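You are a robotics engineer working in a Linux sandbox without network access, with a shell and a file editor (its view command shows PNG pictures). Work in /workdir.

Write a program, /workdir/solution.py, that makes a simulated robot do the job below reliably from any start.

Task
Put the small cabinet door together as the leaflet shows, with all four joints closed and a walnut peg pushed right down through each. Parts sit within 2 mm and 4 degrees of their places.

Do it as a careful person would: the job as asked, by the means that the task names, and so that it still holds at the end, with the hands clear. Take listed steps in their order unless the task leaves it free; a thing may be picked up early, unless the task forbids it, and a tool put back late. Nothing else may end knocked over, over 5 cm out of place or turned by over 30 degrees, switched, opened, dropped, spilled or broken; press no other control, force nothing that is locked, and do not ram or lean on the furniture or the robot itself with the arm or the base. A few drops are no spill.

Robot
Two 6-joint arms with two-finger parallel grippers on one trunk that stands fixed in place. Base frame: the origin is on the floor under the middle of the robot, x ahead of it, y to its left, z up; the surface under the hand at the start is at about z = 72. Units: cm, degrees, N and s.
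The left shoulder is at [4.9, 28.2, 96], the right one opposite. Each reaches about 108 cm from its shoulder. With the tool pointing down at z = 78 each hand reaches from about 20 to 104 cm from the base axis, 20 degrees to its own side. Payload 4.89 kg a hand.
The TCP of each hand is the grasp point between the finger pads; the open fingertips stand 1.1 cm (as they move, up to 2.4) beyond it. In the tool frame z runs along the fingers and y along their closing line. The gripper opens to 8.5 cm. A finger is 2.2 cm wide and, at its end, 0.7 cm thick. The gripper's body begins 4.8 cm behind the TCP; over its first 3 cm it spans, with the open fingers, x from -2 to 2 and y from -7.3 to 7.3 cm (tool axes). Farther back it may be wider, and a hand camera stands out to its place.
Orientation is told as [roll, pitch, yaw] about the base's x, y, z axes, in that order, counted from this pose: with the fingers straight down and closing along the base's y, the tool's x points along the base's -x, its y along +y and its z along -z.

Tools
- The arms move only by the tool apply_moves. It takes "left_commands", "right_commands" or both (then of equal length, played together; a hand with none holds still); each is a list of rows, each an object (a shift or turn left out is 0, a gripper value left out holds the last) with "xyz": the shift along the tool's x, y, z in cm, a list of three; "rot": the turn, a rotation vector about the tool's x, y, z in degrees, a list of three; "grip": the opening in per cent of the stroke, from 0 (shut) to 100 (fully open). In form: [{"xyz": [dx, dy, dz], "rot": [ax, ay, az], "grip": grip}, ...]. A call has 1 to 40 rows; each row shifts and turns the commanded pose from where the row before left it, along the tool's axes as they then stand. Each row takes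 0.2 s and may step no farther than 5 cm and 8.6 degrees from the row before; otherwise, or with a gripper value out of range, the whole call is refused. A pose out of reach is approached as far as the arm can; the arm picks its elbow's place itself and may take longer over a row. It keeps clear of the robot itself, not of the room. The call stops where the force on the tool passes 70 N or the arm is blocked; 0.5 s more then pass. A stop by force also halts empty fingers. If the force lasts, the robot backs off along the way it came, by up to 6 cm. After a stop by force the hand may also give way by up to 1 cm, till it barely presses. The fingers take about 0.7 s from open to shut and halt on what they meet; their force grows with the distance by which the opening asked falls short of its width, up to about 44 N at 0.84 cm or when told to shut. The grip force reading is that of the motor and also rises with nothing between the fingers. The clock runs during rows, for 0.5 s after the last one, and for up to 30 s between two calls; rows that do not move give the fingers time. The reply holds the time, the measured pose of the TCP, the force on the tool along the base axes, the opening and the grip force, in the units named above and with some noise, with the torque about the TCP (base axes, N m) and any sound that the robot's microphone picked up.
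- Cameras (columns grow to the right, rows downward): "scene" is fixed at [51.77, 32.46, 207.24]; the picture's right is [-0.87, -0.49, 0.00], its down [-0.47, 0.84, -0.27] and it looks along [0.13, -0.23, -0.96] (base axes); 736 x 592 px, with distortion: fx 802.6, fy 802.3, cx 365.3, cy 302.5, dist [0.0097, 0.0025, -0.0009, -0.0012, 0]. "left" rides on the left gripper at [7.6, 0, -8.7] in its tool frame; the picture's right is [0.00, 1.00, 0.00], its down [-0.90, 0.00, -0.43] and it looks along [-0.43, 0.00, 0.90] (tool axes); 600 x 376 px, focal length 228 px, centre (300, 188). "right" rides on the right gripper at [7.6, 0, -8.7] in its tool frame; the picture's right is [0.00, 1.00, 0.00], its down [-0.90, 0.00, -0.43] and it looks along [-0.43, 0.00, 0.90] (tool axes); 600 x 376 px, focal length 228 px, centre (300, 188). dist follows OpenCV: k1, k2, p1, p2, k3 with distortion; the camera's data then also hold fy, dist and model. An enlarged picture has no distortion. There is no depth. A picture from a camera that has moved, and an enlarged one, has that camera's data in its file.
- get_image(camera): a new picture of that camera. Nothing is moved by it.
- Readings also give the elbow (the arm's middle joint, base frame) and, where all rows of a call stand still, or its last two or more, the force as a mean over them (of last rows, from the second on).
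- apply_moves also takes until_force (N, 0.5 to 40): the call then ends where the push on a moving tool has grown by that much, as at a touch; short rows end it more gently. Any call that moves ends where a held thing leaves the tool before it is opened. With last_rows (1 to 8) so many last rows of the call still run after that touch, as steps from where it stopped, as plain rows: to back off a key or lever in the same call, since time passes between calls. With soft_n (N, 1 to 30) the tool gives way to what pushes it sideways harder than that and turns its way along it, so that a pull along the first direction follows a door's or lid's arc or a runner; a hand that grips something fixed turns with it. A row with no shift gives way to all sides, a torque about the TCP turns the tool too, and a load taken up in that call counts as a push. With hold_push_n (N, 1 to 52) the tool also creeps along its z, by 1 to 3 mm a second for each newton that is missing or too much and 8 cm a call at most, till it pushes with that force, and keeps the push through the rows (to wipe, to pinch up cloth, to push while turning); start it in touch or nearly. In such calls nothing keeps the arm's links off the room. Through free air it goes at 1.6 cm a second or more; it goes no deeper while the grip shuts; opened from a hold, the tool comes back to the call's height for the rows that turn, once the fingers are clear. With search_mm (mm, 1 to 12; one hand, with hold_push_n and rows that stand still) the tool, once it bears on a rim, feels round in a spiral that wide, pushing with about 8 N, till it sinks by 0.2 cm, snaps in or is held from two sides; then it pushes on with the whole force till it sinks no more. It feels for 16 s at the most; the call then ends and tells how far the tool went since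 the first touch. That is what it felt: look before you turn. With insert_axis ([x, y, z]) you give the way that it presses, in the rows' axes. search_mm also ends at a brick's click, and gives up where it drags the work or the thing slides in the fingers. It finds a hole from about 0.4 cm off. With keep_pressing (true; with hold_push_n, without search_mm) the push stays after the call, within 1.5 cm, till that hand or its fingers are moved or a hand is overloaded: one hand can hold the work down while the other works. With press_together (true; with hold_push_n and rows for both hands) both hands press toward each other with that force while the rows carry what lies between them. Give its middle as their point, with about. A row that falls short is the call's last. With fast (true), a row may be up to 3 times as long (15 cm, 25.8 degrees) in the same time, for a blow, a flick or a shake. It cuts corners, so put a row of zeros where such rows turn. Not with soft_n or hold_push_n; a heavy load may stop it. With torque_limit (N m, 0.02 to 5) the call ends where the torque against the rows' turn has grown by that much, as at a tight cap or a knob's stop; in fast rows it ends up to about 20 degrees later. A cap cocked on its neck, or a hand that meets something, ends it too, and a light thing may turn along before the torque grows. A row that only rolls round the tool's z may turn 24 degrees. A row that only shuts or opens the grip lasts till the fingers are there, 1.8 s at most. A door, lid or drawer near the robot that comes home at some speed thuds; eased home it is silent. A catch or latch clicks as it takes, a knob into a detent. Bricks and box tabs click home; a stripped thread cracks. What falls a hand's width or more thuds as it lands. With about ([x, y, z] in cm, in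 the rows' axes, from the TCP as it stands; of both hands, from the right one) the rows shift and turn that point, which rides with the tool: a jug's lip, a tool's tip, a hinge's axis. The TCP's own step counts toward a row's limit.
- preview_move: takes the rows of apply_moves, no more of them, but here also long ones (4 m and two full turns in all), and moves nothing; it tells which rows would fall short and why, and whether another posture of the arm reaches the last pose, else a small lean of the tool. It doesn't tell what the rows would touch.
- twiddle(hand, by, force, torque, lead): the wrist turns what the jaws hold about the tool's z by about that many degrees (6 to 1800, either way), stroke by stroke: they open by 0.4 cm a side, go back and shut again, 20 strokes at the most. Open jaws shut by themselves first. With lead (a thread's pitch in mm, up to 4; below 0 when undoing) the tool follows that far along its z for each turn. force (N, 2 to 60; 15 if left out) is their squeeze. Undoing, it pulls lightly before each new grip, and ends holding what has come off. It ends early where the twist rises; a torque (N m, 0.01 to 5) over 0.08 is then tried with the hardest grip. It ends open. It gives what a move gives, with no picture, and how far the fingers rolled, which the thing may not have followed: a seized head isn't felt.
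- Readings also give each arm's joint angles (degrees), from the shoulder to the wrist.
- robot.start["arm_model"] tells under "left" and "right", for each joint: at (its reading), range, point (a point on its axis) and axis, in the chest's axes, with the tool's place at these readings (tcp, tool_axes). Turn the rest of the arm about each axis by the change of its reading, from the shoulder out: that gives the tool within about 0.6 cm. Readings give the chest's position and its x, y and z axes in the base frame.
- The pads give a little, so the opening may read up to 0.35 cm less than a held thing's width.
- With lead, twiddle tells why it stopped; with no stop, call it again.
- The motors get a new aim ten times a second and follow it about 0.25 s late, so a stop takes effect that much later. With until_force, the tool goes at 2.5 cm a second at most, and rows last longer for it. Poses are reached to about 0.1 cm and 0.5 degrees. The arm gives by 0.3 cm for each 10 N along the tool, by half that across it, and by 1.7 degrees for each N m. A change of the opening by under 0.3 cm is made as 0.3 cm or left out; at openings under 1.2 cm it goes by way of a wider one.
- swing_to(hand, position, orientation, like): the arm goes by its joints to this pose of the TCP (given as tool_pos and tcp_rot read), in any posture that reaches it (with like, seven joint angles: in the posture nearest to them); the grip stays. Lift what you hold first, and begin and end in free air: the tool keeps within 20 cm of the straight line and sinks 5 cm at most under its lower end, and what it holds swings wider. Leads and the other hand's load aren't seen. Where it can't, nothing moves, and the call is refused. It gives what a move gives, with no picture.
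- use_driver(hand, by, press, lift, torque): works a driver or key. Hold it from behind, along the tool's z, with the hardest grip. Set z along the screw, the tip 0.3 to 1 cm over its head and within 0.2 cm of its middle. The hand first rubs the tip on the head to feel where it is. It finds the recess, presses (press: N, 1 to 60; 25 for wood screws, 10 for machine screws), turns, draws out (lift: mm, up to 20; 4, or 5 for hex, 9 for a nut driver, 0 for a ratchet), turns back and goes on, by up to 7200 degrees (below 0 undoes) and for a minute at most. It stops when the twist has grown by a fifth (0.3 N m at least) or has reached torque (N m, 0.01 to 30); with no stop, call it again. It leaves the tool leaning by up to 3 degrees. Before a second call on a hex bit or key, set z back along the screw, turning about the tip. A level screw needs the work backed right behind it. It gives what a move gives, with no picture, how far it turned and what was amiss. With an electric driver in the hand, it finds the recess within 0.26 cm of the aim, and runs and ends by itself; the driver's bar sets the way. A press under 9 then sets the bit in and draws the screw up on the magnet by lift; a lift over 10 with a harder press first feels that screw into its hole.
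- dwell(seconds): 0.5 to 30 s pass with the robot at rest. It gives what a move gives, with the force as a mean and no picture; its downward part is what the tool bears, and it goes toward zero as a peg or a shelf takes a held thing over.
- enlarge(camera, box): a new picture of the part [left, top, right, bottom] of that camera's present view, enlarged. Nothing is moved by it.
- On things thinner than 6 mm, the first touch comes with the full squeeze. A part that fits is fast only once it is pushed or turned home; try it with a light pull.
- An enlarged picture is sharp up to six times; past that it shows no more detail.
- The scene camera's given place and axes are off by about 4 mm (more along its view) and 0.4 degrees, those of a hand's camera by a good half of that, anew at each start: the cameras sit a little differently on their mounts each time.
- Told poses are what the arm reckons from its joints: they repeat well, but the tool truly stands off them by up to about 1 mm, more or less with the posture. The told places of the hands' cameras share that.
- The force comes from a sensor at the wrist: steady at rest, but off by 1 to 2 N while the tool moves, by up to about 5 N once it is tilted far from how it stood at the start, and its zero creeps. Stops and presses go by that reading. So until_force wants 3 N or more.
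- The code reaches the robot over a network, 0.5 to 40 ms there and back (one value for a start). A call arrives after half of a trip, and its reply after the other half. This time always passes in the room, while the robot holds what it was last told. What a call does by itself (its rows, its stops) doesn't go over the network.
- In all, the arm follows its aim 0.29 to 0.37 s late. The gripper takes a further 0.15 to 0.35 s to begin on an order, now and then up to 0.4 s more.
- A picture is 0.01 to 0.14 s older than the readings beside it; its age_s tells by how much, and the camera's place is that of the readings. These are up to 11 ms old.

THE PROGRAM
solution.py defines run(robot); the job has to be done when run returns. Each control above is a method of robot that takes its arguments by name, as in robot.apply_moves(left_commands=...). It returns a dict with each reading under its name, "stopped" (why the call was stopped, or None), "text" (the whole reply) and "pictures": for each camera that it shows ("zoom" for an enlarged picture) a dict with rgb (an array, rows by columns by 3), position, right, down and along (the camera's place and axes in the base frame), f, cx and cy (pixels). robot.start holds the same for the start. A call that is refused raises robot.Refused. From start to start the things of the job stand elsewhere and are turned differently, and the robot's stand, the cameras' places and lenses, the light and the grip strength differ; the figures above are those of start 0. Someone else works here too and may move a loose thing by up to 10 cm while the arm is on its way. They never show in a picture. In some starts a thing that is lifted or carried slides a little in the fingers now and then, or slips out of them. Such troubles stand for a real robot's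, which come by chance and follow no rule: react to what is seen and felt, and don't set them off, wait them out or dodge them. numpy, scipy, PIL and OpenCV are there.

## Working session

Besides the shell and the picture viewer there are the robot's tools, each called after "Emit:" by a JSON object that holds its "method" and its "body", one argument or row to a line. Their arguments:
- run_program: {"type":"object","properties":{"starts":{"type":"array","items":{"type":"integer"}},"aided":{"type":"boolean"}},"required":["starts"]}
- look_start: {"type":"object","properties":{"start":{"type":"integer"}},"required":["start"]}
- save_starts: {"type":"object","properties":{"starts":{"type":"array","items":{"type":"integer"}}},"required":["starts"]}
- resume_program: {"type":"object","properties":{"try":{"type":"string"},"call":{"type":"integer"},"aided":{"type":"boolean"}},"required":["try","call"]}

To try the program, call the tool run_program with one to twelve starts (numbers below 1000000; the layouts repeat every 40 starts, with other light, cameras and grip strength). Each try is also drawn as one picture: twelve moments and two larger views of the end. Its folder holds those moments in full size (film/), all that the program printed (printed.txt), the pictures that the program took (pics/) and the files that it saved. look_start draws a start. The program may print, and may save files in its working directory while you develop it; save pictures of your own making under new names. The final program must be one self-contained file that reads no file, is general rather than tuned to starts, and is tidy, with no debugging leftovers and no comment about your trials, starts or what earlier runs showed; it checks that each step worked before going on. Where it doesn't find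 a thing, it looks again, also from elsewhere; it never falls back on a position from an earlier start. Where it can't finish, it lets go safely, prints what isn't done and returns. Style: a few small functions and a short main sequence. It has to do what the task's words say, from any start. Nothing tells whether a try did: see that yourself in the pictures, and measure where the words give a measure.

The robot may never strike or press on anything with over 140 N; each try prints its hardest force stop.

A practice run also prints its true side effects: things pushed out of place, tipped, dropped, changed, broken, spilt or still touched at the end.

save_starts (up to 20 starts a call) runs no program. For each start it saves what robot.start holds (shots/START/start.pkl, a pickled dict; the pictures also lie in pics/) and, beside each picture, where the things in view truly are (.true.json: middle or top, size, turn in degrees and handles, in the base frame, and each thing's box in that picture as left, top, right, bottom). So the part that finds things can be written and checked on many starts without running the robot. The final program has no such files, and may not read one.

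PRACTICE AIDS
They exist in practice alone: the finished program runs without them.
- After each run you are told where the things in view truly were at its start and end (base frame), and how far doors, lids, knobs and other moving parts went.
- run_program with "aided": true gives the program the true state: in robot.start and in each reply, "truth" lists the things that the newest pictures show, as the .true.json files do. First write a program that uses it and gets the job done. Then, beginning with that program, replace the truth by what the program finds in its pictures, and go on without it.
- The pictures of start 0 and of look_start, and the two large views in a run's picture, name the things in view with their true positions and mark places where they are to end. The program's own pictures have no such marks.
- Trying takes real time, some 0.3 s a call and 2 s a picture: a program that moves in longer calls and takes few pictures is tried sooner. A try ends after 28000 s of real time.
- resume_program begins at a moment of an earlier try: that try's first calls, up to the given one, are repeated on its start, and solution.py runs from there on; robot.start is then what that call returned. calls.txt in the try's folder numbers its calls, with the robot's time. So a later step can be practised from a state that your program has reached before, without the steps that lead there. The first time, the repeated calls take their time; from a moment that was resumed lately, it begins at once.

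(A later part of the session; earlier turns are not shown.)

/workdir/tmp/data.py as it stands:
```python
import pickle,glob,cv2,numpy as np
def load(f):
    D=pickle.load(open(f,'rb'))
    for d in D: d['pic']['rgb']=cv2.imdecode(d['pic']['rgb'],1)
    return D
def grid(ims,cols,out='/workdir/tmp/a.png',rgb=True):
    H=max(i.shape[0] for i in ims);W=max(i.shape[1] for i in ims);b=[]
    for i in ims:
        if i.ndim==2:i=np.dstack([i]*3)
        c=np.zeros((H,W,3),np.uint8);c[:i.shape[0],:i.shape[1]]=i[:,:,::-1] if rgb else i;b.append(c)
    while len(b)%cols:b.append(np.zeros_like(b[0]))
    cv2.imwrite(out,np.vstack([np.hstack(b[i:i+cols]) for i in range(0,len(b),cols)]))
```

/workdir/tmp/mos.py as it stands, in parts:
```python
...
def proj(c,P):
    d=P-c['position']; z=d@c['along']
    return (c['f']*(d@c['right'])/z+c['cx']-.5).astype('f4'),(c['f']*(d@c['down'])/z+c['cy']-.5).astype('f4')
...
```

View /workdir/tmp/a.png

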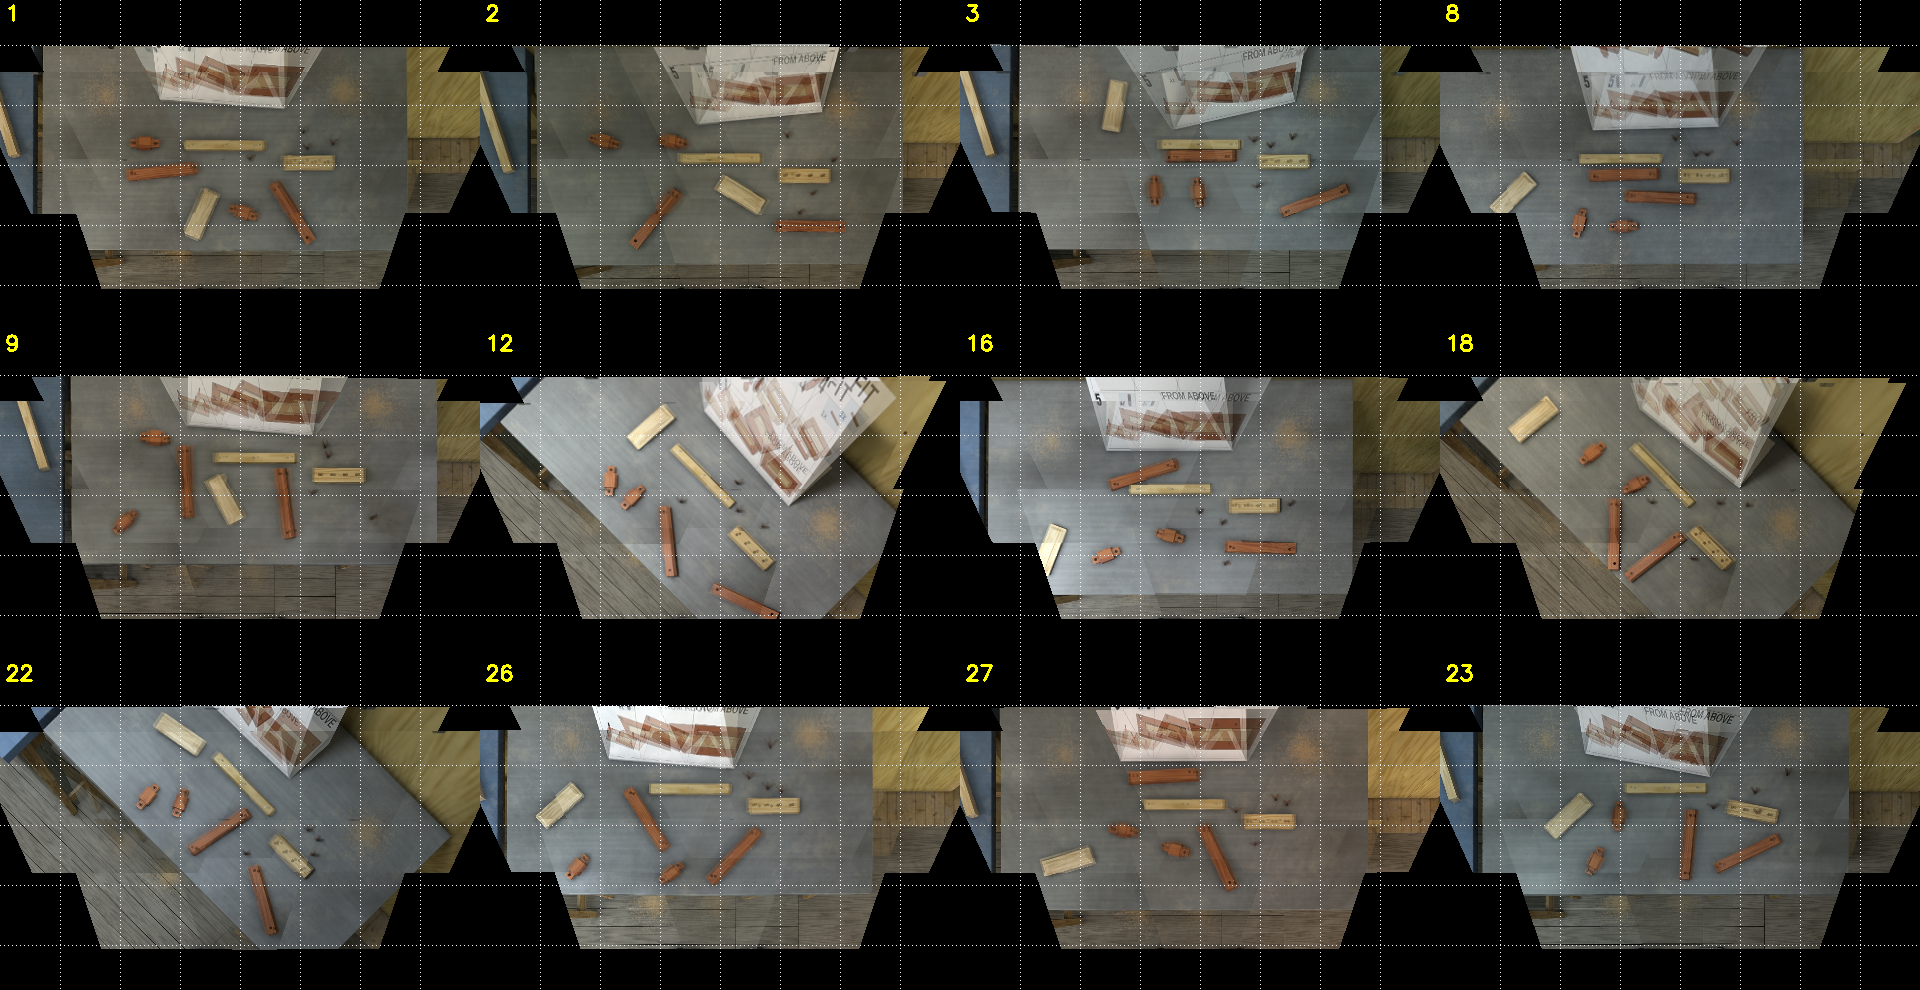

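```bash
mkdir -p /workdir/src; cd /workdir; cat > src/a_geom.py <<'E'
"""Dry-fit the key cabinet door against the bench fence: stile, rails, panel, stile, pegs.

Poses are 4 x 4 matrices in cm. A hand's frame has x away from its camera, y along the
closing line and z up the fingers. The door's frame is that of its first stile: x along
the stile and y toward the fence, so the groove faces -y.
"""
import itertools

import cv2
import numpy as np
from scipy.ndimage import gaussian_filter1d
from scipy.spatial.transform import Rotation

BENCH = 72.0
MIDDLE = BENCH + 0.9


class Setback(Exception):
    """A step did not work out; the hands are freed and the step is tried anew."""


# ---------------------------------------------------------------- geometry

def frame(x=0.0, y=0.0, z=0.0, yaw=0.0, pitch=0.0, roll=0.0):
    pose = np.eye(4)
    pose[:3, :3] = Rotation.from_euler("xyz", [roll, pitch, yaw], degrees=True).as_matrix()
    pose[:3, 3] = x, y, z
    return pose


def inverse(pose):
    return np.linalg.inv(pose)


def apply(pose, points):
    return np.asarray(points, float) @ pose[:3, :3].T + pose[:3, 3]


def unit(vectors):
    return vectors / (np.linalg.norm(vectors, axis=-1, keepdims=True) + 1e-12)


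def wrap(angle, period=360):
    return (angle + period / 2) % period - period / 2


def yaw_of(pose):
    return np.degrees(np.arctan2(pose[1, 0], pose[0, 0]))


def apart(a, b):
    return np.hypot(*(a[:2, 3] - b[:2, 3]))


def shifted(pose, shift):
    """The pose moved along the base axes."""
    return frame(*shift) @ pose


E
cat > src/b_shapes.py <<'E'
# ---------------------------------------------------------------- shapes
# An edge sample is a row: point, tangent, the normals of its two faces, and a flag
# that is set where the edge shows only as an outline.

def line(a, b, first, second, outline=0, spacing=0.35):
    a, b = np.array(a, float), np.array(b, float)
    count = max(2, int(np.linalg.norm(b - a) / spacing))
    return [[*(a + (b - a) * (i + 0.5) / count), *unit(b - a), *first, *second, outline]
            for i in range(count)]


def box_edges(half, trim=0.0, top_only=False, spacing=0.35):
    rows, axes = [], np.eye(3)
    for along, u, v in ((0, 1, 2), (1, 0, 2), (2, 0, 1)):
        for su, sv in itertools.product((-1, 1), repeat=2):
            if (along == 2 and trim) or (top_only and sv < 0):
                continue
            middle = su * half[u] * axes[u] + sv * half[v] * axes[v]
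            reach = (half[along] - trim) * axes[along]
            rows += line(middle - reach, middle + reach, su * axes[u], sv * axes[v], 0, spacing)
    return rows


def circle(centre, radius, first=(0, 1), second=(0, 1), outline=0, count=24):
    """The normals of the two faces are given as (outward, upward)."""
    rows = []
    for angle in np.arange(count) * 2 * np.pi / count:
        out, up = np.array([np.cos(angle), np.sin(angle), 0]), np.array([0, 0, 1.0])
        rows.append([*(centre + radius * out), *np.cross(up, out),
                     *(first[0] * out + first[1] * up), *(second[0] * out + second[1] * up), outline])
    return rows


def peg_edges():
    rows = []
    for end in (-1, 1):
        bevel = (0.84, 0.54 * end)
        rows += circle((0, 0, 1.6 * end), 0.315, (0, end), bevel)
        rows += circle((0, 0, 1.35 * end), 0.475, (1, 0), bevel, 1, 36)
    for angle in np.arange(36) * 10.0:
        x, first, second = (frame(yaw=angle + d)[:3, 0] for d in (0, -5, 5))
        rows += line(0.475 * x - (0, 0, 1.3), 0.475 * x + (0, 0, 1.3), first, second, 1, 0.13)
    return rows


def pad_edges(opening):
    rows = []
    for side in (-1, 1):
        inner, outer, tip = side * opening / 2, side * (opening / 2 + 0.75), -fingertip(opening)
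        rows += line((-1.1, inner, tip), (-1.1, outer, tip), (-1, 0, 0), (0, 0, -1), 0, 0.04)
        rows += line((-1.0, inner, tip), (0.8, inner, tip), (0, -side, 0), (0, 0, -1), 0, 0.08)
        rows += line((1.1, inner, tip + 0.4), (1.1, inner, tip + 3.2), (0, -side, 0), (1, 0, 0), 0, 0.1)
        rows += line((-1.1, outer, tip), (-1.1, outer, tip + 1.0), (-1, 0, 0), (0, side, 0), 0, 0.08)
    return rows


def fingertip(opening):
    """How far the fingertips stand beyond the TCP."""
    return 2.42 - 5.7 + np.sqrt(5.7 ** 2 - ((opening - 1.2) / 2) ** 2)


class Shape:
    def __init__(self, name, material, boxes, edges):
        self.name, self.material = name, material
        self.boxes = np.array(boxes, float)         # half sizes, all about the origin
        self.half = self.boxes.max(0)
        self.edges = np.array(edges, float)


STILE_HOLES = np.array([(-9.6, -0.4, 0.9), (9.6, -0.4, 0.9)])
BLOCK_HOLES = np.array([(x, 0, 0.9) for x in (-6, -2, 2, 6)])
STILE = Shape("stile", "cherry", [(11.5, 1.7, 0.9)], box_edges((11.5, 1.7, 0.9))
              + [row for hole in STILE_HOLES for row in circle(hole, 0.5, count=40)]
              + [row for z in (-0.325, 0.325)
                 for row in line((-10.8, -1.7, z), (10.8, -1.7, z), (0, -1, 0), (0, -1, 0), 0, 0.7)])
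RAIL = Shape("rail", "cherry", [(1.9, 2.3, 0.9), (1.2, 4.8, 0.3)], box_edges((1.9, 2.3, 0.9), spacing=0.2)
             + box_edges((1.2, 4.8, 0.3), 0.25, spacing=0.2)
             + circle((0, 3.6, 0.3), 0.5) + circle((0, -3.6, 0.3), 0.5))
PANEL = Shape("panel", "pine", [(8.25, 2.9, 0.19), (6.85, 1.5, 0.9)],
              box_edges((8.25, 2.9, 0.19), 0.4, spacing=0.25) + box_edges((6.85, 1.5, 0.9), 0.1, True, 0.6))
PEG = Shape("peg", "walnut", [(0.45, 0.45, 1.6)], peg_edges())
BLOCK = Shape("peg block", "pine", [(8.25, 2.25, 0.9)], box_edges((8.25, 2.25, 0.9))
              + [row for hole in BLOCK_HOLES for row in circle(hole, 0.55)])
FENCE = Shape("fence", "pine", [(13.5, 1.5, 0.5)], box_edges((13.5, 1.5, 0.5))
              + [row for x in (-11, 0, 11) for row in circle((x, 0, 0.5), 0.42)])
PADS = Shape("pads", None, [(0, 0, 0)], pad_edges(8.5))


class Thing:
    def __init__(self, shape, pose):
        self.shape, self.pose = shape, pose

    def solids(self):
        return [(self.pose, half) for half in self.shape.boxes]


E
cat > src/c_vision.py <<'E'
# ---------------------------------------------------------------- pictures and edge fitting

def ramp(value, low, high):
    return np.clip((value - low) / (high - low), 0, 1)


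def hidden(points, eye, solids):
    """Which of the points have one of the boxes between themselves and the eye."""
    out = np.zeros(len(points), bool)
    for pose, half in solids:
        to_box = inverse(pose)
        start = apply(to_box, points)
        ray = apply(to_box, eye) - start + 1e-9
        near, far = (-half + 0.02 - start) / ray, (half - 0.02 - start) / ray
        enter, leave = np.minimum(near, far).max(1), np.maximum(near, far).min(1)
        out |= (enter < leave) & (leave > 0) & (enter < 1)
    return out


class Picture:
    """A hand camera's picture as log brightness, redness and yellowness against the grey bench."""

    def __init__(self, data, correction, fingers):
        self.eye = np.array(data["position"]) + correction
        self.axes = np.array([data["right"], data["down"], data["along"]])
        self.f, self.centre = data["f"], np.array([data["cx"], data["cy"]]) - 0.5
        self.fingers = fingers
        log = np.log(cv2.GaussianBlur(np.asarray(data["rgb"], np.float32), (0, 0), 0.8) + 8)
        colour = np.dstack([log.mean(2), log[..., 0] - log[..., 1], log[..., 1] - log[..., 2]])
        light, red, yellow = np.moveaxis(colour, 2, 0)
        grey = (abs(red) < 0.13) & (abs(yellow - 0.05) < 0.16) & (light > np.log(50))
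        self.colour = colour - (np.median(colour[grey], 0) if grey.any() else np.float32([4.6, 0, 0.05]))
        self.size = np.array(light.shape[::-1])

    def project(self, points):
        local = (points - self.eye) @ self.axes.T
        return self.f * local[..., :2] / np.maximum(local[..., 2:], 0.1) + self.centre

    def shows(self, points, solids=(), border=2):
        pixels = self.project(points)
        inside = ((pixels > border) & (pixels < self.size - 1 - border)).all(-1)
        inside[inside] = ~hidden(points[inside], self.eye, [*self.fingers, *solids])
        return inside

    def sample(self, pixels):
        pixels = np.float32(pixels)
        return cv2.remap(self.colour, pixels[..., 0], pixels[..., 1], cv2.INTER_LINEAR,
                         borderMode=cv2.BORDER_REPLICATE)


def material_map(colour, material):
    light, red, yellow = np.moveaxis(colour, -1, 0)
    if material == "cherry":
        return ramp(red, 0.17, 0.30)
    if material == "pine":
        return ramp(yellow + red, 0.10, 0.22) * ramp(-red, -0.28, -0.20) * ramp(light, -0.6, -0.25)
    if material == "walnut":
        return ramp(red, 0.08, 0.2) * ramp(red - 0.7 * yellow, -0.02, 0.06) * ramp(-light, -0.05, 0.25)
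    return ramp(-abs(red) - abs(yellow), -0.2, -0.1) * ramp(light, 0.0, 0.2)


REACH_PX = 40


def edge_profiles(shape, pose, picture, solids):
    """For each visible edge sample: its pixel shift per pose change, and the contrast across it."""
    eye = apply(inverse(pose), picture.eye)
    point, tangent, first, second = (shape.edges[:, i:i + 3] for i in (0, 3, 6, 9))
    view = unit(eye - point)
    first, second = (view * first).sum(1) > 0, (view * second).sum(1) > 0
    keep = np.where(shape.edges[:, 12] > 0, first ^ second, first | second)
    keep[keep] = picture.shows(apply(pose, point[keep]), solids, 4)
    if shape not in (PEG, PADS):
        keep[keep] = ~hidden(apply(pose, point[keep]), picture.eye, Thing(shape, pose).solids())
    point, tangent = point[keep], tangent[keep]
    if not len(point):
        return np.zeros((0, 6)), np.zeros((0, 2 * REACH_PX + 1))
    pixel = picture.project(apply(pose, point))

    def motion(direction):
        return (picture.project(apply(pose, point + 1e-3 * direction)) - pixel) * 1e3

    along = unit(motion(tangent))
    across = along[:, ::-1] * (1, -1)
    moves = [*np.eye(3), *(np.cross(axis, point) * np.pi / 180 for axis in np.eye(3))]
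    slopes = np.stack([(motion(move) * across).sum(1) for move in moves], 1)
    path = pixel[:, None] + across[:, None] * np.arange(-REACH_PX, REACH_PX + 1)[:, None]
    colour = sum(picture.sample(path + step * along[:, None]) for step in (-1.5, 0, 1.5)) / 3
    return slopes, np.linalg.norm(np.gradient(colour, axis=1) * (1, 2, 1.2), axis=2)


def best_shift(slopes, contrast, spread):
    """The pose change within the spread that lays most samples on edges, by shrinking random search."""
    random, rows = np.random.default_rng(0), np.arange(len(slopes))
    strength, best = contrast / (contrast + 0.05), np.zeros(6)
    typical = np.sqrt(np.mean((slopes * spread) ** 2) * 6)
    for scale in (1, 0.45, 0.2, 0.08):
        blurred = gaussian_filter1d(strength, max(0.5, typical * scale / 4), axis=1)
        tries = best + np.vstack([np.zeros(6), random.normal(size=(900, 6)) * spread * scale])
        index = np.clip(np.rint(tries @ slopes.T).astype(int) + REACH_PX, 0, 2 * REACH_PX)
        score = blurred[rows, index].mean(1) - 0.001 * ((tries / (spread + 1e-9)) ** 2).sum(1)
        best = tries[score.argmax()]
    return best


def nearest_edges(contrast):
    """Subpixel offset and strength of the edge that lies at each sample."""
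    rows, near = np.arange(len(contrast)), np.arange(-3, 4)
    peak = (contrast[:, REACH_PX + near] * np.exp(-near ** 2 / 12)).argmax(1) - 3
    left, top, right = (contrast[rows, REACH_PX + peak + i] for i in (-1, 0, 1))
    offset = peak + np.clip((right - left) / np.maximum(2 * (2 * top - left - right), 1e-6), -1, 1)
    return offset, ramp(top, 0.01, 0.04) * (top >= 0.9 * np.maximum(left, right))


def fit(shape, pose, pictures, spread, solids=()):
    """Lay the shape's edges on the pictures' edges; spread is the doubt in x, y, z and their turns.

    Returns the pose and the share of visible samples that have found an edge.
    """
    spread, total = np.array(spread, float), np.zeros(6)
    for stage in range(7):
        slopes, contrast = map(np.concatenate, zip(*(edge_profiles(shape, pose, p, solids) for p in pictures)))
        if len(slopes) < 20:
            return pose, 0.0
        if stage < 2:
            change = best_shift(slopes, contrast, spread * (1, 0.3)[stage])
        else:
            offset, strength = nearest_edges(contrast)
            weight = strength / (1 + (offset / (1.5 if stage < 4 else 0.8)) ** 2) ** 2 / 4
            scaled = slopes * spread
            change = spread * np.linalg.solve(scaled.T @ (scaled * weight[:, None]) + np.eye(6),
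                                              scaled.T @ (weight * offset) - total / (spread + 1e-9))
        total += change
        pose = pose @ frame(*change[:3], *change[:2:-1])
    return pose, float(np.mean(strength * (abs(offset) < 1.3)))


E
cat > tmp/lib.py <<'E'
import glob,sys
sys.path.insert(0,'/workdir/tmp')
for _f in sorted(glob.glob('/workdir/src/*.py')): exec(compile(open(_f).read(),_f,'exec'),globals())
from data import load,grid
import pickle
np.set_printoptions(precision=2,suppress=True,linewidth=200)
def hpose(d): p=d['pose']; return frame(p[0],p[1],p[2],p[5],p[4],p[3])
def draw(rgb,pic,things,scale=1,gam=.7,solids=()):
    im=(255*(rgb/255.)**gam).astype('u1')
    im=cv2.resize(im,None,fx=scale,fy=scale,interpolation=cv2.INTER_CUBIC)
    for t in things:
        e=t.shape.edges;eye=apply(inverse(t.pose),pic.eye);v=unit(eye-e[:,:3]);a=(v*e[:,6:9]).sum(1)>0;b=(v*e[:,9:12]).sum(1)>0
        k=np.where(e[:,12]>0,a^b,a|b);P=apply(t.pose,e[k,:3])
        if t.shape not in (PEG,PADS): P=P[~hidden(P,pic.eye,t.solids())]
        P=P[pic.shows(P,solids)]
        for u in (pic.project(P)+.5)*scale-.5: cv2.circle(im,(int(round(u[0]*16)),int(round(u[1]*16))),10,(0,255,255),-1,cv2.LINE_AA,4)
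    return im
E
cat > tmp/t1.py <<'E'
from lib import *
ims=[]
for f in sorted(glob.glob('runs/00[89]*/data.pkl')):
    for d in load(f):
        if d['tag']=='fingers':
            p=Picture(d['pic'],np.zeros(3),[]);H=hpose(d)
            T,s=fit(PADS,H,[p],[.25,.25,.25,0,0,0])
            print(f[5:16],d['side'],d['opening'],(inverse(H)@T)[:3,3],round(s,2), apply(inverse(H),p.eye))
            if len(ims)<2: ims.append(draw(d['pic']['rgb'],p,[Thing(PADS,T)],3,.5)[300:900])
grid(ims,1)
E
cd /workdir; PYTHONPATH=tmp python3 tmp/t1.py
```

```text
Traceback (most recent call last):
  File "/workdir/tmp/t1.py", line 1, in <module>
    from lib import *
  File "/workdir/tmp/lib.py", line 3, in <module>
    for _f in sorted(glob.glob('/workdir/src/*.py')): exec(compile(open(_f).read(),_f,'exec'),globals())
                                                      ~~~~^^^^^^^^^^^^^^^^^^^^^^^^^^^^^^^^^^^^^^^^^^^^^^
  File "/workdir/src/a_geom.py", line 9, in <module>
    import cv2
ModuleNotFoundError: No module named 'cv2'
```

View /workdir/tmp/a.png

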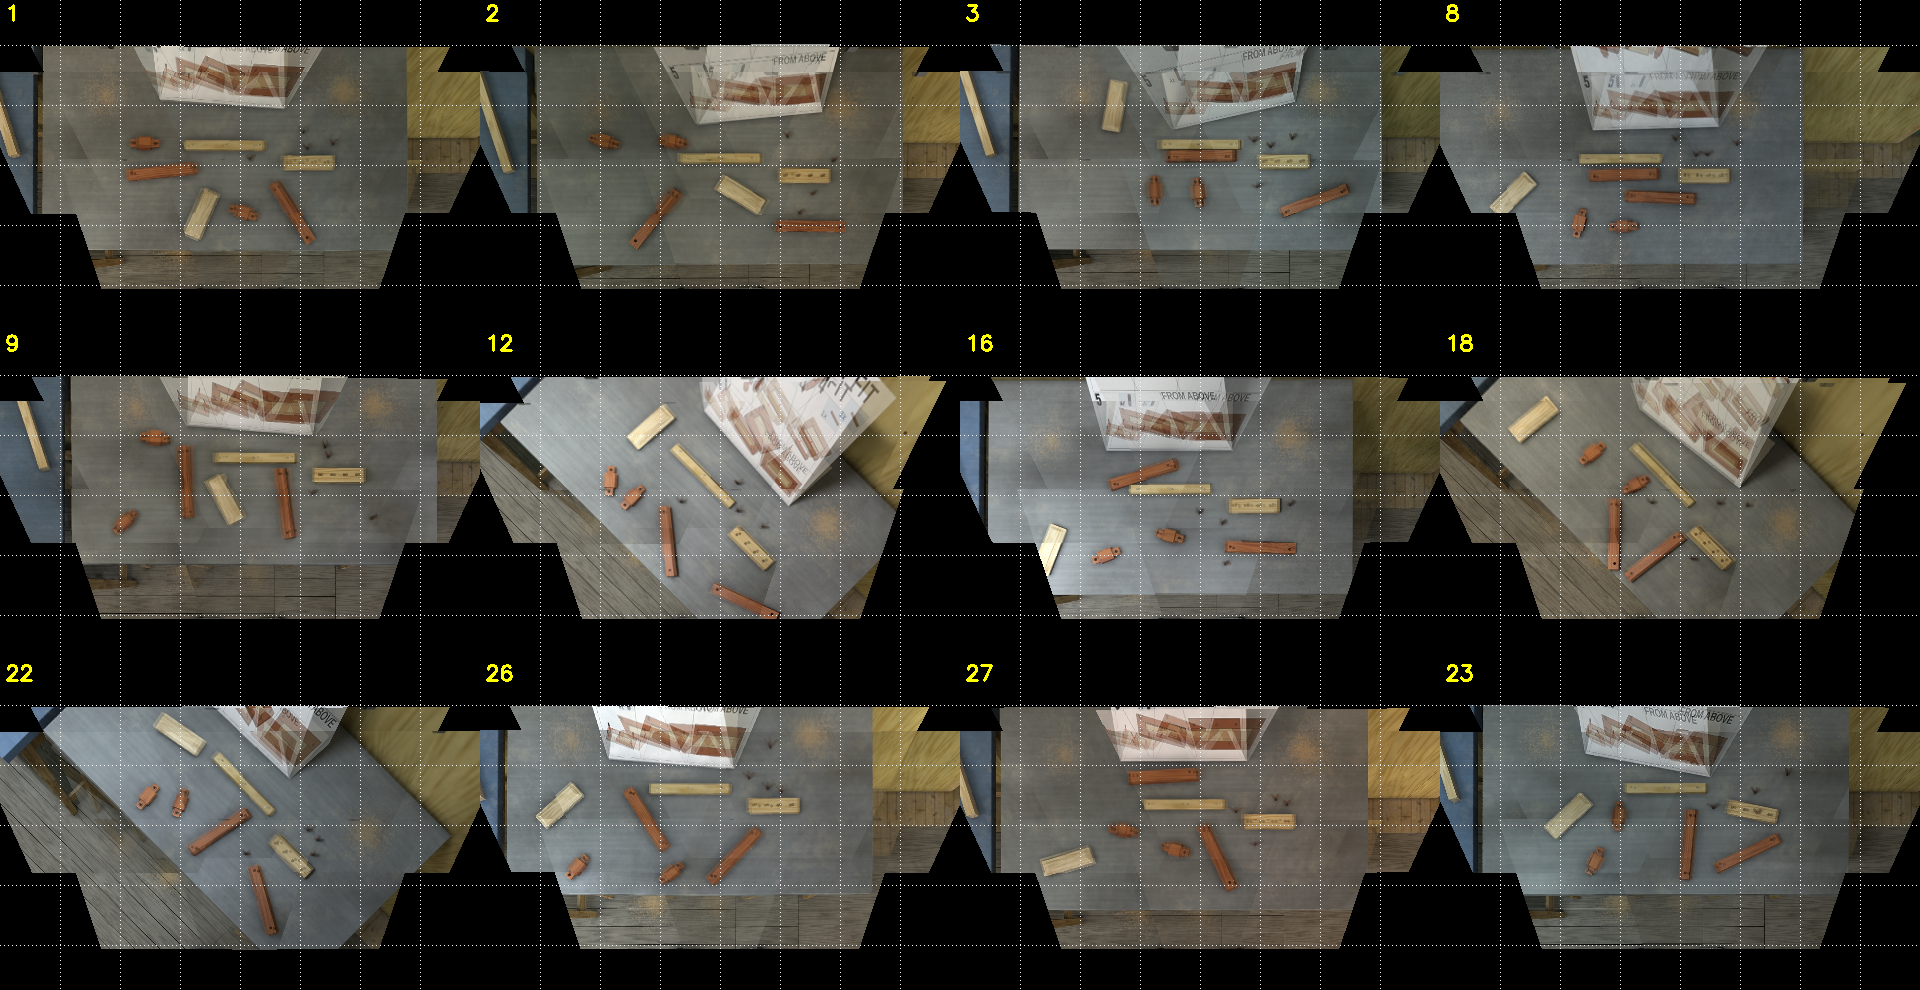

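```bash
cd /workdir; ls; ls src tmp; cat src/a_geom.py src/b_shapes.py
```

```text
pics
runs
shots
solution.py
src
start0
tmp
src:
a_geom.py
b_shapes.py
c_vision.py

tmp:
a.png
base.py
base2.py
collect.py
data.py
lib.py
list.py
m0.png
m1.png
m2.png
m3.png
m4.png
meas.py
mont.py
mos.py
stats.py
t1.py
"""Dry-fit the key cabinet door against the bench fence: stile, rails, panel, stile, pegs.

Poses are 4 x 4 matrices in cm. A hand's frame has x away from its camera, y along the
closing line and z up the fingers. The door's frame is that of its first stile: x along
the stile and y toward the fence, so the groove faces -y.
"""
import itertools

import cv2
import numpy as np
from scipy.ndimage import gaussian_filter1d
from scipy.spatial.transform import Rotation

BENCH = 72.0
MIDDLE = BENCH + 0.9


class Setback(Exception):
    """A step did not work out; the hands are freed and the step is tried anew."""


# ---------------------------------------------------------------- geometry

def frame(x=0.0, y=0.0, z=0.0, yaw=0.0, pitch=0.0, roll=0.0):
    pose = np.eye(4)
    pose[:3, :3] = Rotation.from_euler("xyz", [roll, pitch, yaw], degrees=True).as_matrix()
    pose[:3, 3] = x, y, z
    return pose


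def inverse(pose):
    return np.linalg.inv(pose)


def apply(pose, points):
    return np.asarray(points, float) @ pose[:3, :3].T + pose[:3, 3]


def unit(vectors):
    return vectors / (np.linalg.norm(vectors, axis=-1, keepdims=True) + 1e-12)


def wrap(angle, period=360):
    return (angle + period / 2) % period - period / 2


def yaw_of(pose):
    return np.degrees(np.arctan2(pose[1, 0], pose[0, 0]))


def apart(a, b):
    return np.hypot(*(a[:2, 3] - b[:2, 3]))


def shifted(pose, shift):
    """The pose moved along the base axes."""
    return frame(*shift) @ pose


# ---------------------------------------------------------------- shapes
# An edge sample is a row: point, tangent, the normals of its two faces, and a flag
# that is set where the edge shows only as an outline.

def line(a, b, first, second, outline=0, spacing=0.35):
    a, b = np.array(a, float), np.array(b, float)
    count = max(2, int(np.linalg.norm(b - a) / spacing))
    return [[*(a + (b - a) * (i + 0.5) / count), *unit(b - a), *first, *second, outline]
            for i in range(count)]


def box_edges(half, trim=0.0, top_only=False, spacing=0.35):
    rows, axes = [], np.eye(3)
    for along, u, v in ((0, 1, 2), (1, 0, 2), (2, 0, 1)):
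        for su, sv in itertools.product((-1, 1), repeat=2):
            if (along == 2 and trim) or (top_only and sv < 0):
                continue
            middle = su * half[u] * axes[u] + sv * half[v] * axes[v]
            reach = (half[along] - trim) * axes[along]
            rows += line(middle - reach, middle + reach, su * axes[u], sv * axes[v], 0, spacing)
    return rows


def circle(centre, radius, first=(0, 1), second=(0, 1), outline=0, count=24):
    """The normals of the two faces are given as (outward, upward)."""
    rows = []
    for angle in np.arange(count) * 2 * np.pi / count:
        out, up = np.array([np.cos(angle), np.sin(angle), 0]), np.array([0, 0, 1.0])
        rows.append([*(centre + radius * out), *np.cross(up, out),
                     *(first[0] * out + first[1] * up), *(second[0] * out + second[1] * up), outline])
    return rows


def peg_edges():
    rows = []
    for end in (-1, 1):
        bevel = (0.84, 0.54 * end)
        rows += circle((0, 0, 1.6 * end), 0.315, (0, end), bevel)
        rows += circle((0, 0, 1.35 * end), 0.475, (1, 0), bevel, 1, 36)
    for angle in np.arange(36) * 10.0:
        x, first, second = (frame(yaw=angle + d)[:3, 0] for d in (0, -5, 5))
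        rows += line(0.475 * x - (0, 0, 1.3), 0.475 * x + (0, 0, 1.3), first, second, 1, 0.13)
    return rows


def pad_edges(opening):
    rows = []
    for side in (-1, 1):
        inner, outer, tip = side * opening / 2, side * (opening / 2 + 0.75), -fingertip(opening)
        rows += line((-1.1, inner, tip), (-1.1, outer, tip), (-1, 0, 0), (0, 0, -1), 0, 0.04)
        rows += line((-1.0, inner, tip), (0.8, inner, tip), (0, -side, 0), (0, 0, -1), 0, 0.08)
        rows += line((1.1, inner, tip + 0.4), (1.1, inner, tip + 3.2), (0, -side, 0), (1, 0, 0), 0, 0.1)
        rows += line((-1.1, outer, tip), (-1.1, outer, tip + 1.0), (-1, 0, 0), (0, side, 0), 0, 0.08)
    return rows


def fingertip(opening):
    """How far the fingertips stand beyond the TCP."""
    return 2.42 - 5.7 + np.sqrt(5.7 ** 2 - ((opening - 1.2) / 2) ** 2)


class Shape:
    def __init__(self, name, material, boxes, edges):
        self.name, self.material = name, material
        self.boxes = np.array(boxes, float)         # half sizes, all about the origin
        self.half = self.boxes.max(0)
        self.edges = np.array(edges, float)


STILE_HOLES = np.array([(-9.6, -0.4, 0.9), (9.6, -0.4, 0.9)])
BLOCK_HOLES = np.array([(x, 0, 0.9) for x in (-6, -2, 2, 6)])
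STILE = Shape("stile", "cherry", [(11.5, 1.7, 0.9)], box_edges((11.5, 1.7, 0.9))
              + [row for hole in STILE_HOLES for row in circle(hole, 0.5, count=40)]
              + [row for z in (-0.325, 0.325)
                 for row in line((-10.8, -1.7, z), (10.8, -1.7, z), (0, -1, 0), (0, -1, 0), 0, 0.7)])
RAIL = Shape("rail", "cherry", [(1.9, 2.3, 0.9), (1.2, 4.8, 0.3)], box_edges((1.9, 2.3, 0.9), spacing=0.2)
             + box_edges((1.2, 4.8, 0.3), 0.25, spacing=0.2)
             + circle((0, 3.6, 0.3), 0.5) + circle((0, -3.6, 0.3), 0.5))
PANEL = Shape("panel", "pine", [(8.25, 2.9, 0.19), (6.85, 1.5, 0.9)],
              box_edges((8.25, 2.9, 0.19), 0.4, spacing=0.25) + box_edges((6.85, 1.5, 0.9), 0.1, True, 0.6))
PEG = Shape("peg", "walnut", [(0.45, 0.45, 1.6)], peg_edges())
BLOCK = Shape("peg block", "pine", [(8.25, 2.25, 0.9)], box_edges((8.25, 2.25, 0.9))
              + [row for hole in BLOCK_HOLES for row in circle(hole, 0.55)])
FENCE = Shape("fence", "pine", [(13.5, 1.5, 0.5)], box_edges((13.5, 1.5, 0.5))
              + [row for x in (-11, 0, 11) for row in circle((x, 0, 0.5), 0.42)])
PADS = Shape("pads", None, [(0, 0, 0)], pad_edges(8.5))


class Thing:
    def __init__(self, shape, pose):
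        self.shape, self.pose = shape, pose

    def solids(self):
        return [(self.pose, half) for half in self.shape.boxes]
```

```bash
cd /workdir; cat src/c_vision.py; cat tmp/lib.py tmp/data.py tmp/t1.py
```

```text
# ---------------------------------------------------------------- pictures and edge fitting

def ramp(value, low, high):
    return np.clip((value - low) / (high - low), 0, 1)


def hidden(points, eye, solids):
    """Which of the points have one of the boxes between themselves and the eye."""
    out = np.zeros(len(points), bool)
    for pose, half in solids:
        to_box = inverse(pose)
        start = apply(to_box, points)
        ray = apply(to_box, eye) - start + 1e-9
        near, far = (-half + 0.02 - start) / ray, (half - 0.02 - start) / ray
        enter, leave = np.minimum(near, far).max(1), np.maximum(near, far).min(1)
        out |= (enter < leave) & (leave > 0) & (enter < 1)
    return out


class Picture:
    """A hand camera's picture as log brightness, redness and yellowness against the grey bench."""

    def __init__(self, data, correction, fingers):
        self.eye = np.array(data["position"]) + correction
        self.axes = np.array([data["right"], data["down"], data["along"]])
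        self.f, self.centre = data["f"], np.array([data["cx"], data["cy"]]) - 0.5
        self.fingers = fingers
        log = np.log(cv2.GaussianBlur(np.asarray(data["rgb"], np.float32), (0, 0), 0.8) + 8)
        colour = np.dstack([log.mean(2), log[..., 0] - log[..., 1], log[..., 1] - log[..., 2]])
        light, red, yellow = np.moveaxis(colour, 2, 0)
        grey = (abs(red) < 0.13) & (abs(yellow - 0.05) < 0.16) & (light > np.log(50))
        self.colour = colour - (np.median(colour[grey], 0) if grey.any() else np.float32([4.6, 0, 0.05]))
        self.size = np.array(light.shape[::-1])

    def project(self, points):
        local = (points - self.eye) @ self.axes.T
        return self.f * local[..., :2] / np.maximum(local[..., 2:], 0.1) + self.centre

    def shows(self, points, solids=(), border=2):
        pixels = self.project(points)
        inside = ((pixels > border) & (pixels < self.size - 1 - border)).all(-1)
        inside[inside] = ~hidden(points[inside], self.eye, [*self.fingers, *solids])
        return inside

    def sample(self, pixels):
        pixels = np.float32(pixels)
        return cv2.remap(self.colour, pixels[..., 0], pixels[..., 1], cv2.INTER_LINEAR,
                         borderMode=cv2.BORDER_REPLICATE)


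def material_map(colour, material):
    light, red, yellow = np.moveaxis(colour, -1, 0)
    if material == "cherry":
        return ramp(red, 0.17, 0.30)
    if material == "pine":
        return ramp(yellow + red, 0.10, 0.22) * ramp(-red, -0.28, -0.20) * ramp(light, -0.6, -0.25)
    if material == "walnut":
        return ramp(red, 0.08, 0.2) * ramp(red - 0.7 * yellow, -0.02, 0.06) * ramp(-light, -0.05, 0.25)
    return ramp(-abs(red) - abs(yellow), -0.2, -0.1) * ramp(light, 0.0, 0.2)


REACH_PX = 40


def edge_profiles(shape, pose, picture, solids):
    """For each visible edge sample: its pixel shift per pose change, and the contrast across it."""
    eye = apply(inverse(pose), picture.eye)
    point, tangent, first, second = (shape.edges[:, i:i + 3] for i in (0, 3, 6, 9))
    view = unit(eye - point)
    first, second = (view * first).sum(1) > 0, (view * second).sum(1) > 0
    keep = np.where(shape.edges[:, 12] > 0, first ^ second, first | second)
    keep[keep] = picture.shows(apply(pose, point[keep]), solids, 4)
    if shape not in (PEG, PADS):
        keep[keep] = ~hidden(apply(pose, point[keep]), picture.eye, Thing(shape, pose).solids())
    point, tangent = point[keep], tangent[keep]
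    if not len(point):
        return np.zeros((0, 6)), np.zeros((0, 2 * REACH_PX + 1))
    pixel = picture.project(apply(pose, point))

    def motion(direction):
        return (picture.project(apply(pose, point + 1e-3 * direction)) - pixel) * 1e3

    along = unit(motion(tangent))
    across = along[:, ::-1] * (1, -1)
    moves = [*np.eye(3), *(np.cross(axis, point) * np.pi / 180 for axis in np.eye(3))]
    slopes = np.stack([(motion(move) * across).sum(1) for move in moves], 1)
    path = pixel[:, None] + across[:, None] * np.arange(-REACH_PX, REACH_PX + 1)[:, None]
    colour = sum(picture.sample(path + step * along[:, None]) for step in (-1.5, 0, 1.5)) / 3
    return slopes, np.linalg.norm(np.gradient(colour, axis=1) * (1, 2, 1.2), axis=2)


def best_shift(slopes, contrast, spread):
    """The pose change within the spread that lays most samples on edges, by shrinking random search."""
    random, rows = np.random.default_rng(0), np.arange(len(slopes))
    strength, best = contrast / (contrast + 0.05), np.zeros(6)
    typical = np.sqrt(np.mean((slopes * spread) ** 2) * 6)
    for scale in (1, 0.45, 0.2, 0.08):
        blurred = gaussian_filter1d(strength, max(0.5, typical * scale / 4), axis=1)
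        tries = best + np.vstack([np.zeros(6), random.normal(size=(900, 6)) * spread * scale])
        index = np.clip(np.rint(tries @ slopes.T).astype(int) + REACH_PX, 0, 2 * REACH_PX)
        score = blurred[rows, index].mean(1) - 0.001 * ((tries / (spread + 1e-9)) ** 2).sum(1)
        best = tries[score.argmax()]
    return best


def nearest_edges(contrast):
    """Subpixel offset and strength of the edge that lies at each sample."""
    rows, near = np.arange(len(contrast)), np.arange(-3, 4)
    peak = (contrast[:, REACH_PX + near] * np.exp(-near ** 2 / 12)).argmax(1) - 3
    left, top, right = (contrast[rows, REACH_PX + peak + i] for i in (-1, 0, 1))
    offset = peak + np.clip((right - left) / np.maximum(2 * (2 * top - left - right), 1e-6), -1, 1)
    return offset, ramp(top, 0.01, 0.04) * (top >= 0.9 * np.maximum(left, right))


def fit(shape, pose, pictures, spread, solids=()):
    """Lay the shape's edges on the pictures' edges; spread is the doubt in x, y, z and their turns.

    Returns the pose and the share of visible samples that have found an edge.
    """
    spread, total = np.array(spread, float), np.zeros(6)
    for stage in range(7):
        slopes, contrast = map(np.concatenate, zip(*(edge_profiles(shape, pose, p, solids) for p in pictures)))
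        if len(slopes) < 20:
            return pose, 0.0
        if stage < 2:
            change = best_shift(slopes, contrast, spread * (1, 0.3)[stage])
        else:
            offset, strength = nearest_edges(contrast)
            weight = strength / (1 + (offset / (1.5 if stage < 4 else 0.8)) ** 2) ** 2 / 4
            scaled = slopes * spread
            change = spread * np.linalg.solve(scaled.T @ (scaled * weight[:, None]) + np.eye(6),
                                              scaled.T @ (weight * offset) - total / (spread + 1e-9))
        total += change
        pose = pose @ frame(*change[:3], *change[:2:-1])
    return pose, float(np.mean(strength * (abs(offset) < 1.3)))


import glob,sys
sys.path.insert(0,'/workdir/tmp')
for _f in sorted(glob.glob('/workdir/src/*.py')): exec(compile(open(_f).read(),_f,'exec'),globals())
from data import load,grid
import pickle
np.set_printoptions(precision=2,suppress=True,linewidth=200)
def hpose(d): p=d['pose']; return frame(p[0],p[1],p[2],p[5],p[4],p[3])
def draw(rgb,pic,things,scale=1,gam=.7,solids=()):
    im=(255*(rgb/255.)**gam).astype('u1')
    im=cv2.resize(im,None,fx=scale,fy=scale,interpolation=cv2.INTER_CUBIC)
    for t in things:
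        e=t.shape.edges;eye=apply(inverse(t.pose),pic.eye);v=unit(eye-e[:,:3]);a=(v*e[:,6:9]).sum(1)>0;b=(v*e[:,9:12]).sum(1)>0
        k=np.where(e[:,12]>0,a^b,a|b);P=apply(t.pose,e[k,:3])
        if t.shape not in (PEG,PADS): P=P[~hidden(P,pic.eye,t.solids())]
        P=P[pic.shows(P,solids)]
        for u in (pic.project(P)+.5)*scale-.5: cv2.circle(im,(int(round(u[0]*16)),int(round(u[1]*16))),10,(0,255,255),-1,cv2.LINE_AA,4)
    return im
import pickle,glob,cv2,numpy as np
def load(f):
    D=pickle.load(open(f,'rb'))
    for d in D: d['pic']['rgb']=cv2.imdecode(d['pic']['rgb'],1)
    return D
def grid(ims,cols,out='/workdir/tmp/a.png',rgb=True):
    H=max(i.shape[0] for i in ims);W=max(i.shape[1] for i in ims);b=[]
    for i in ims:
        if i.ndim==2:i=np.dstack([i]*3)
        c=np.zeros((H,W,3),np.uint8);c[:i.shape[0],:i.shape[1]]=i[:,:,::-1] if rgb else i;b.append(c)
    while len(b)%cols:b.append(np.zeros_like(b[0]))
    cv2.imwrite(out,np.vstack([np.hstack(b[i:i+cols]) for i in range(0,len(b),cols)]))
from lib import *
ims=[]
for f in sorted(glob.glob('runs/00[89]*/data.pkl')):
    for d in load(f):
        if d['tag']=='fingers':
            p=Picture(d['pic'],np.zeros(3),[]);H=hpose(d)
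            T,s=fit(PADS,H,[p],[.25,.25,.25,0,0,0])
            print(f[5:16],d['side'],d['opening'],(inverse(H)@T)[:3,3],round(s,2), apply(inverse(H),p.eye))
            if len(ims)<2: ims.append(draw(d['pic']['rgb'],p,[Thing(PADS,T)],3,.5)[300:900])
grid(ims,1)
```

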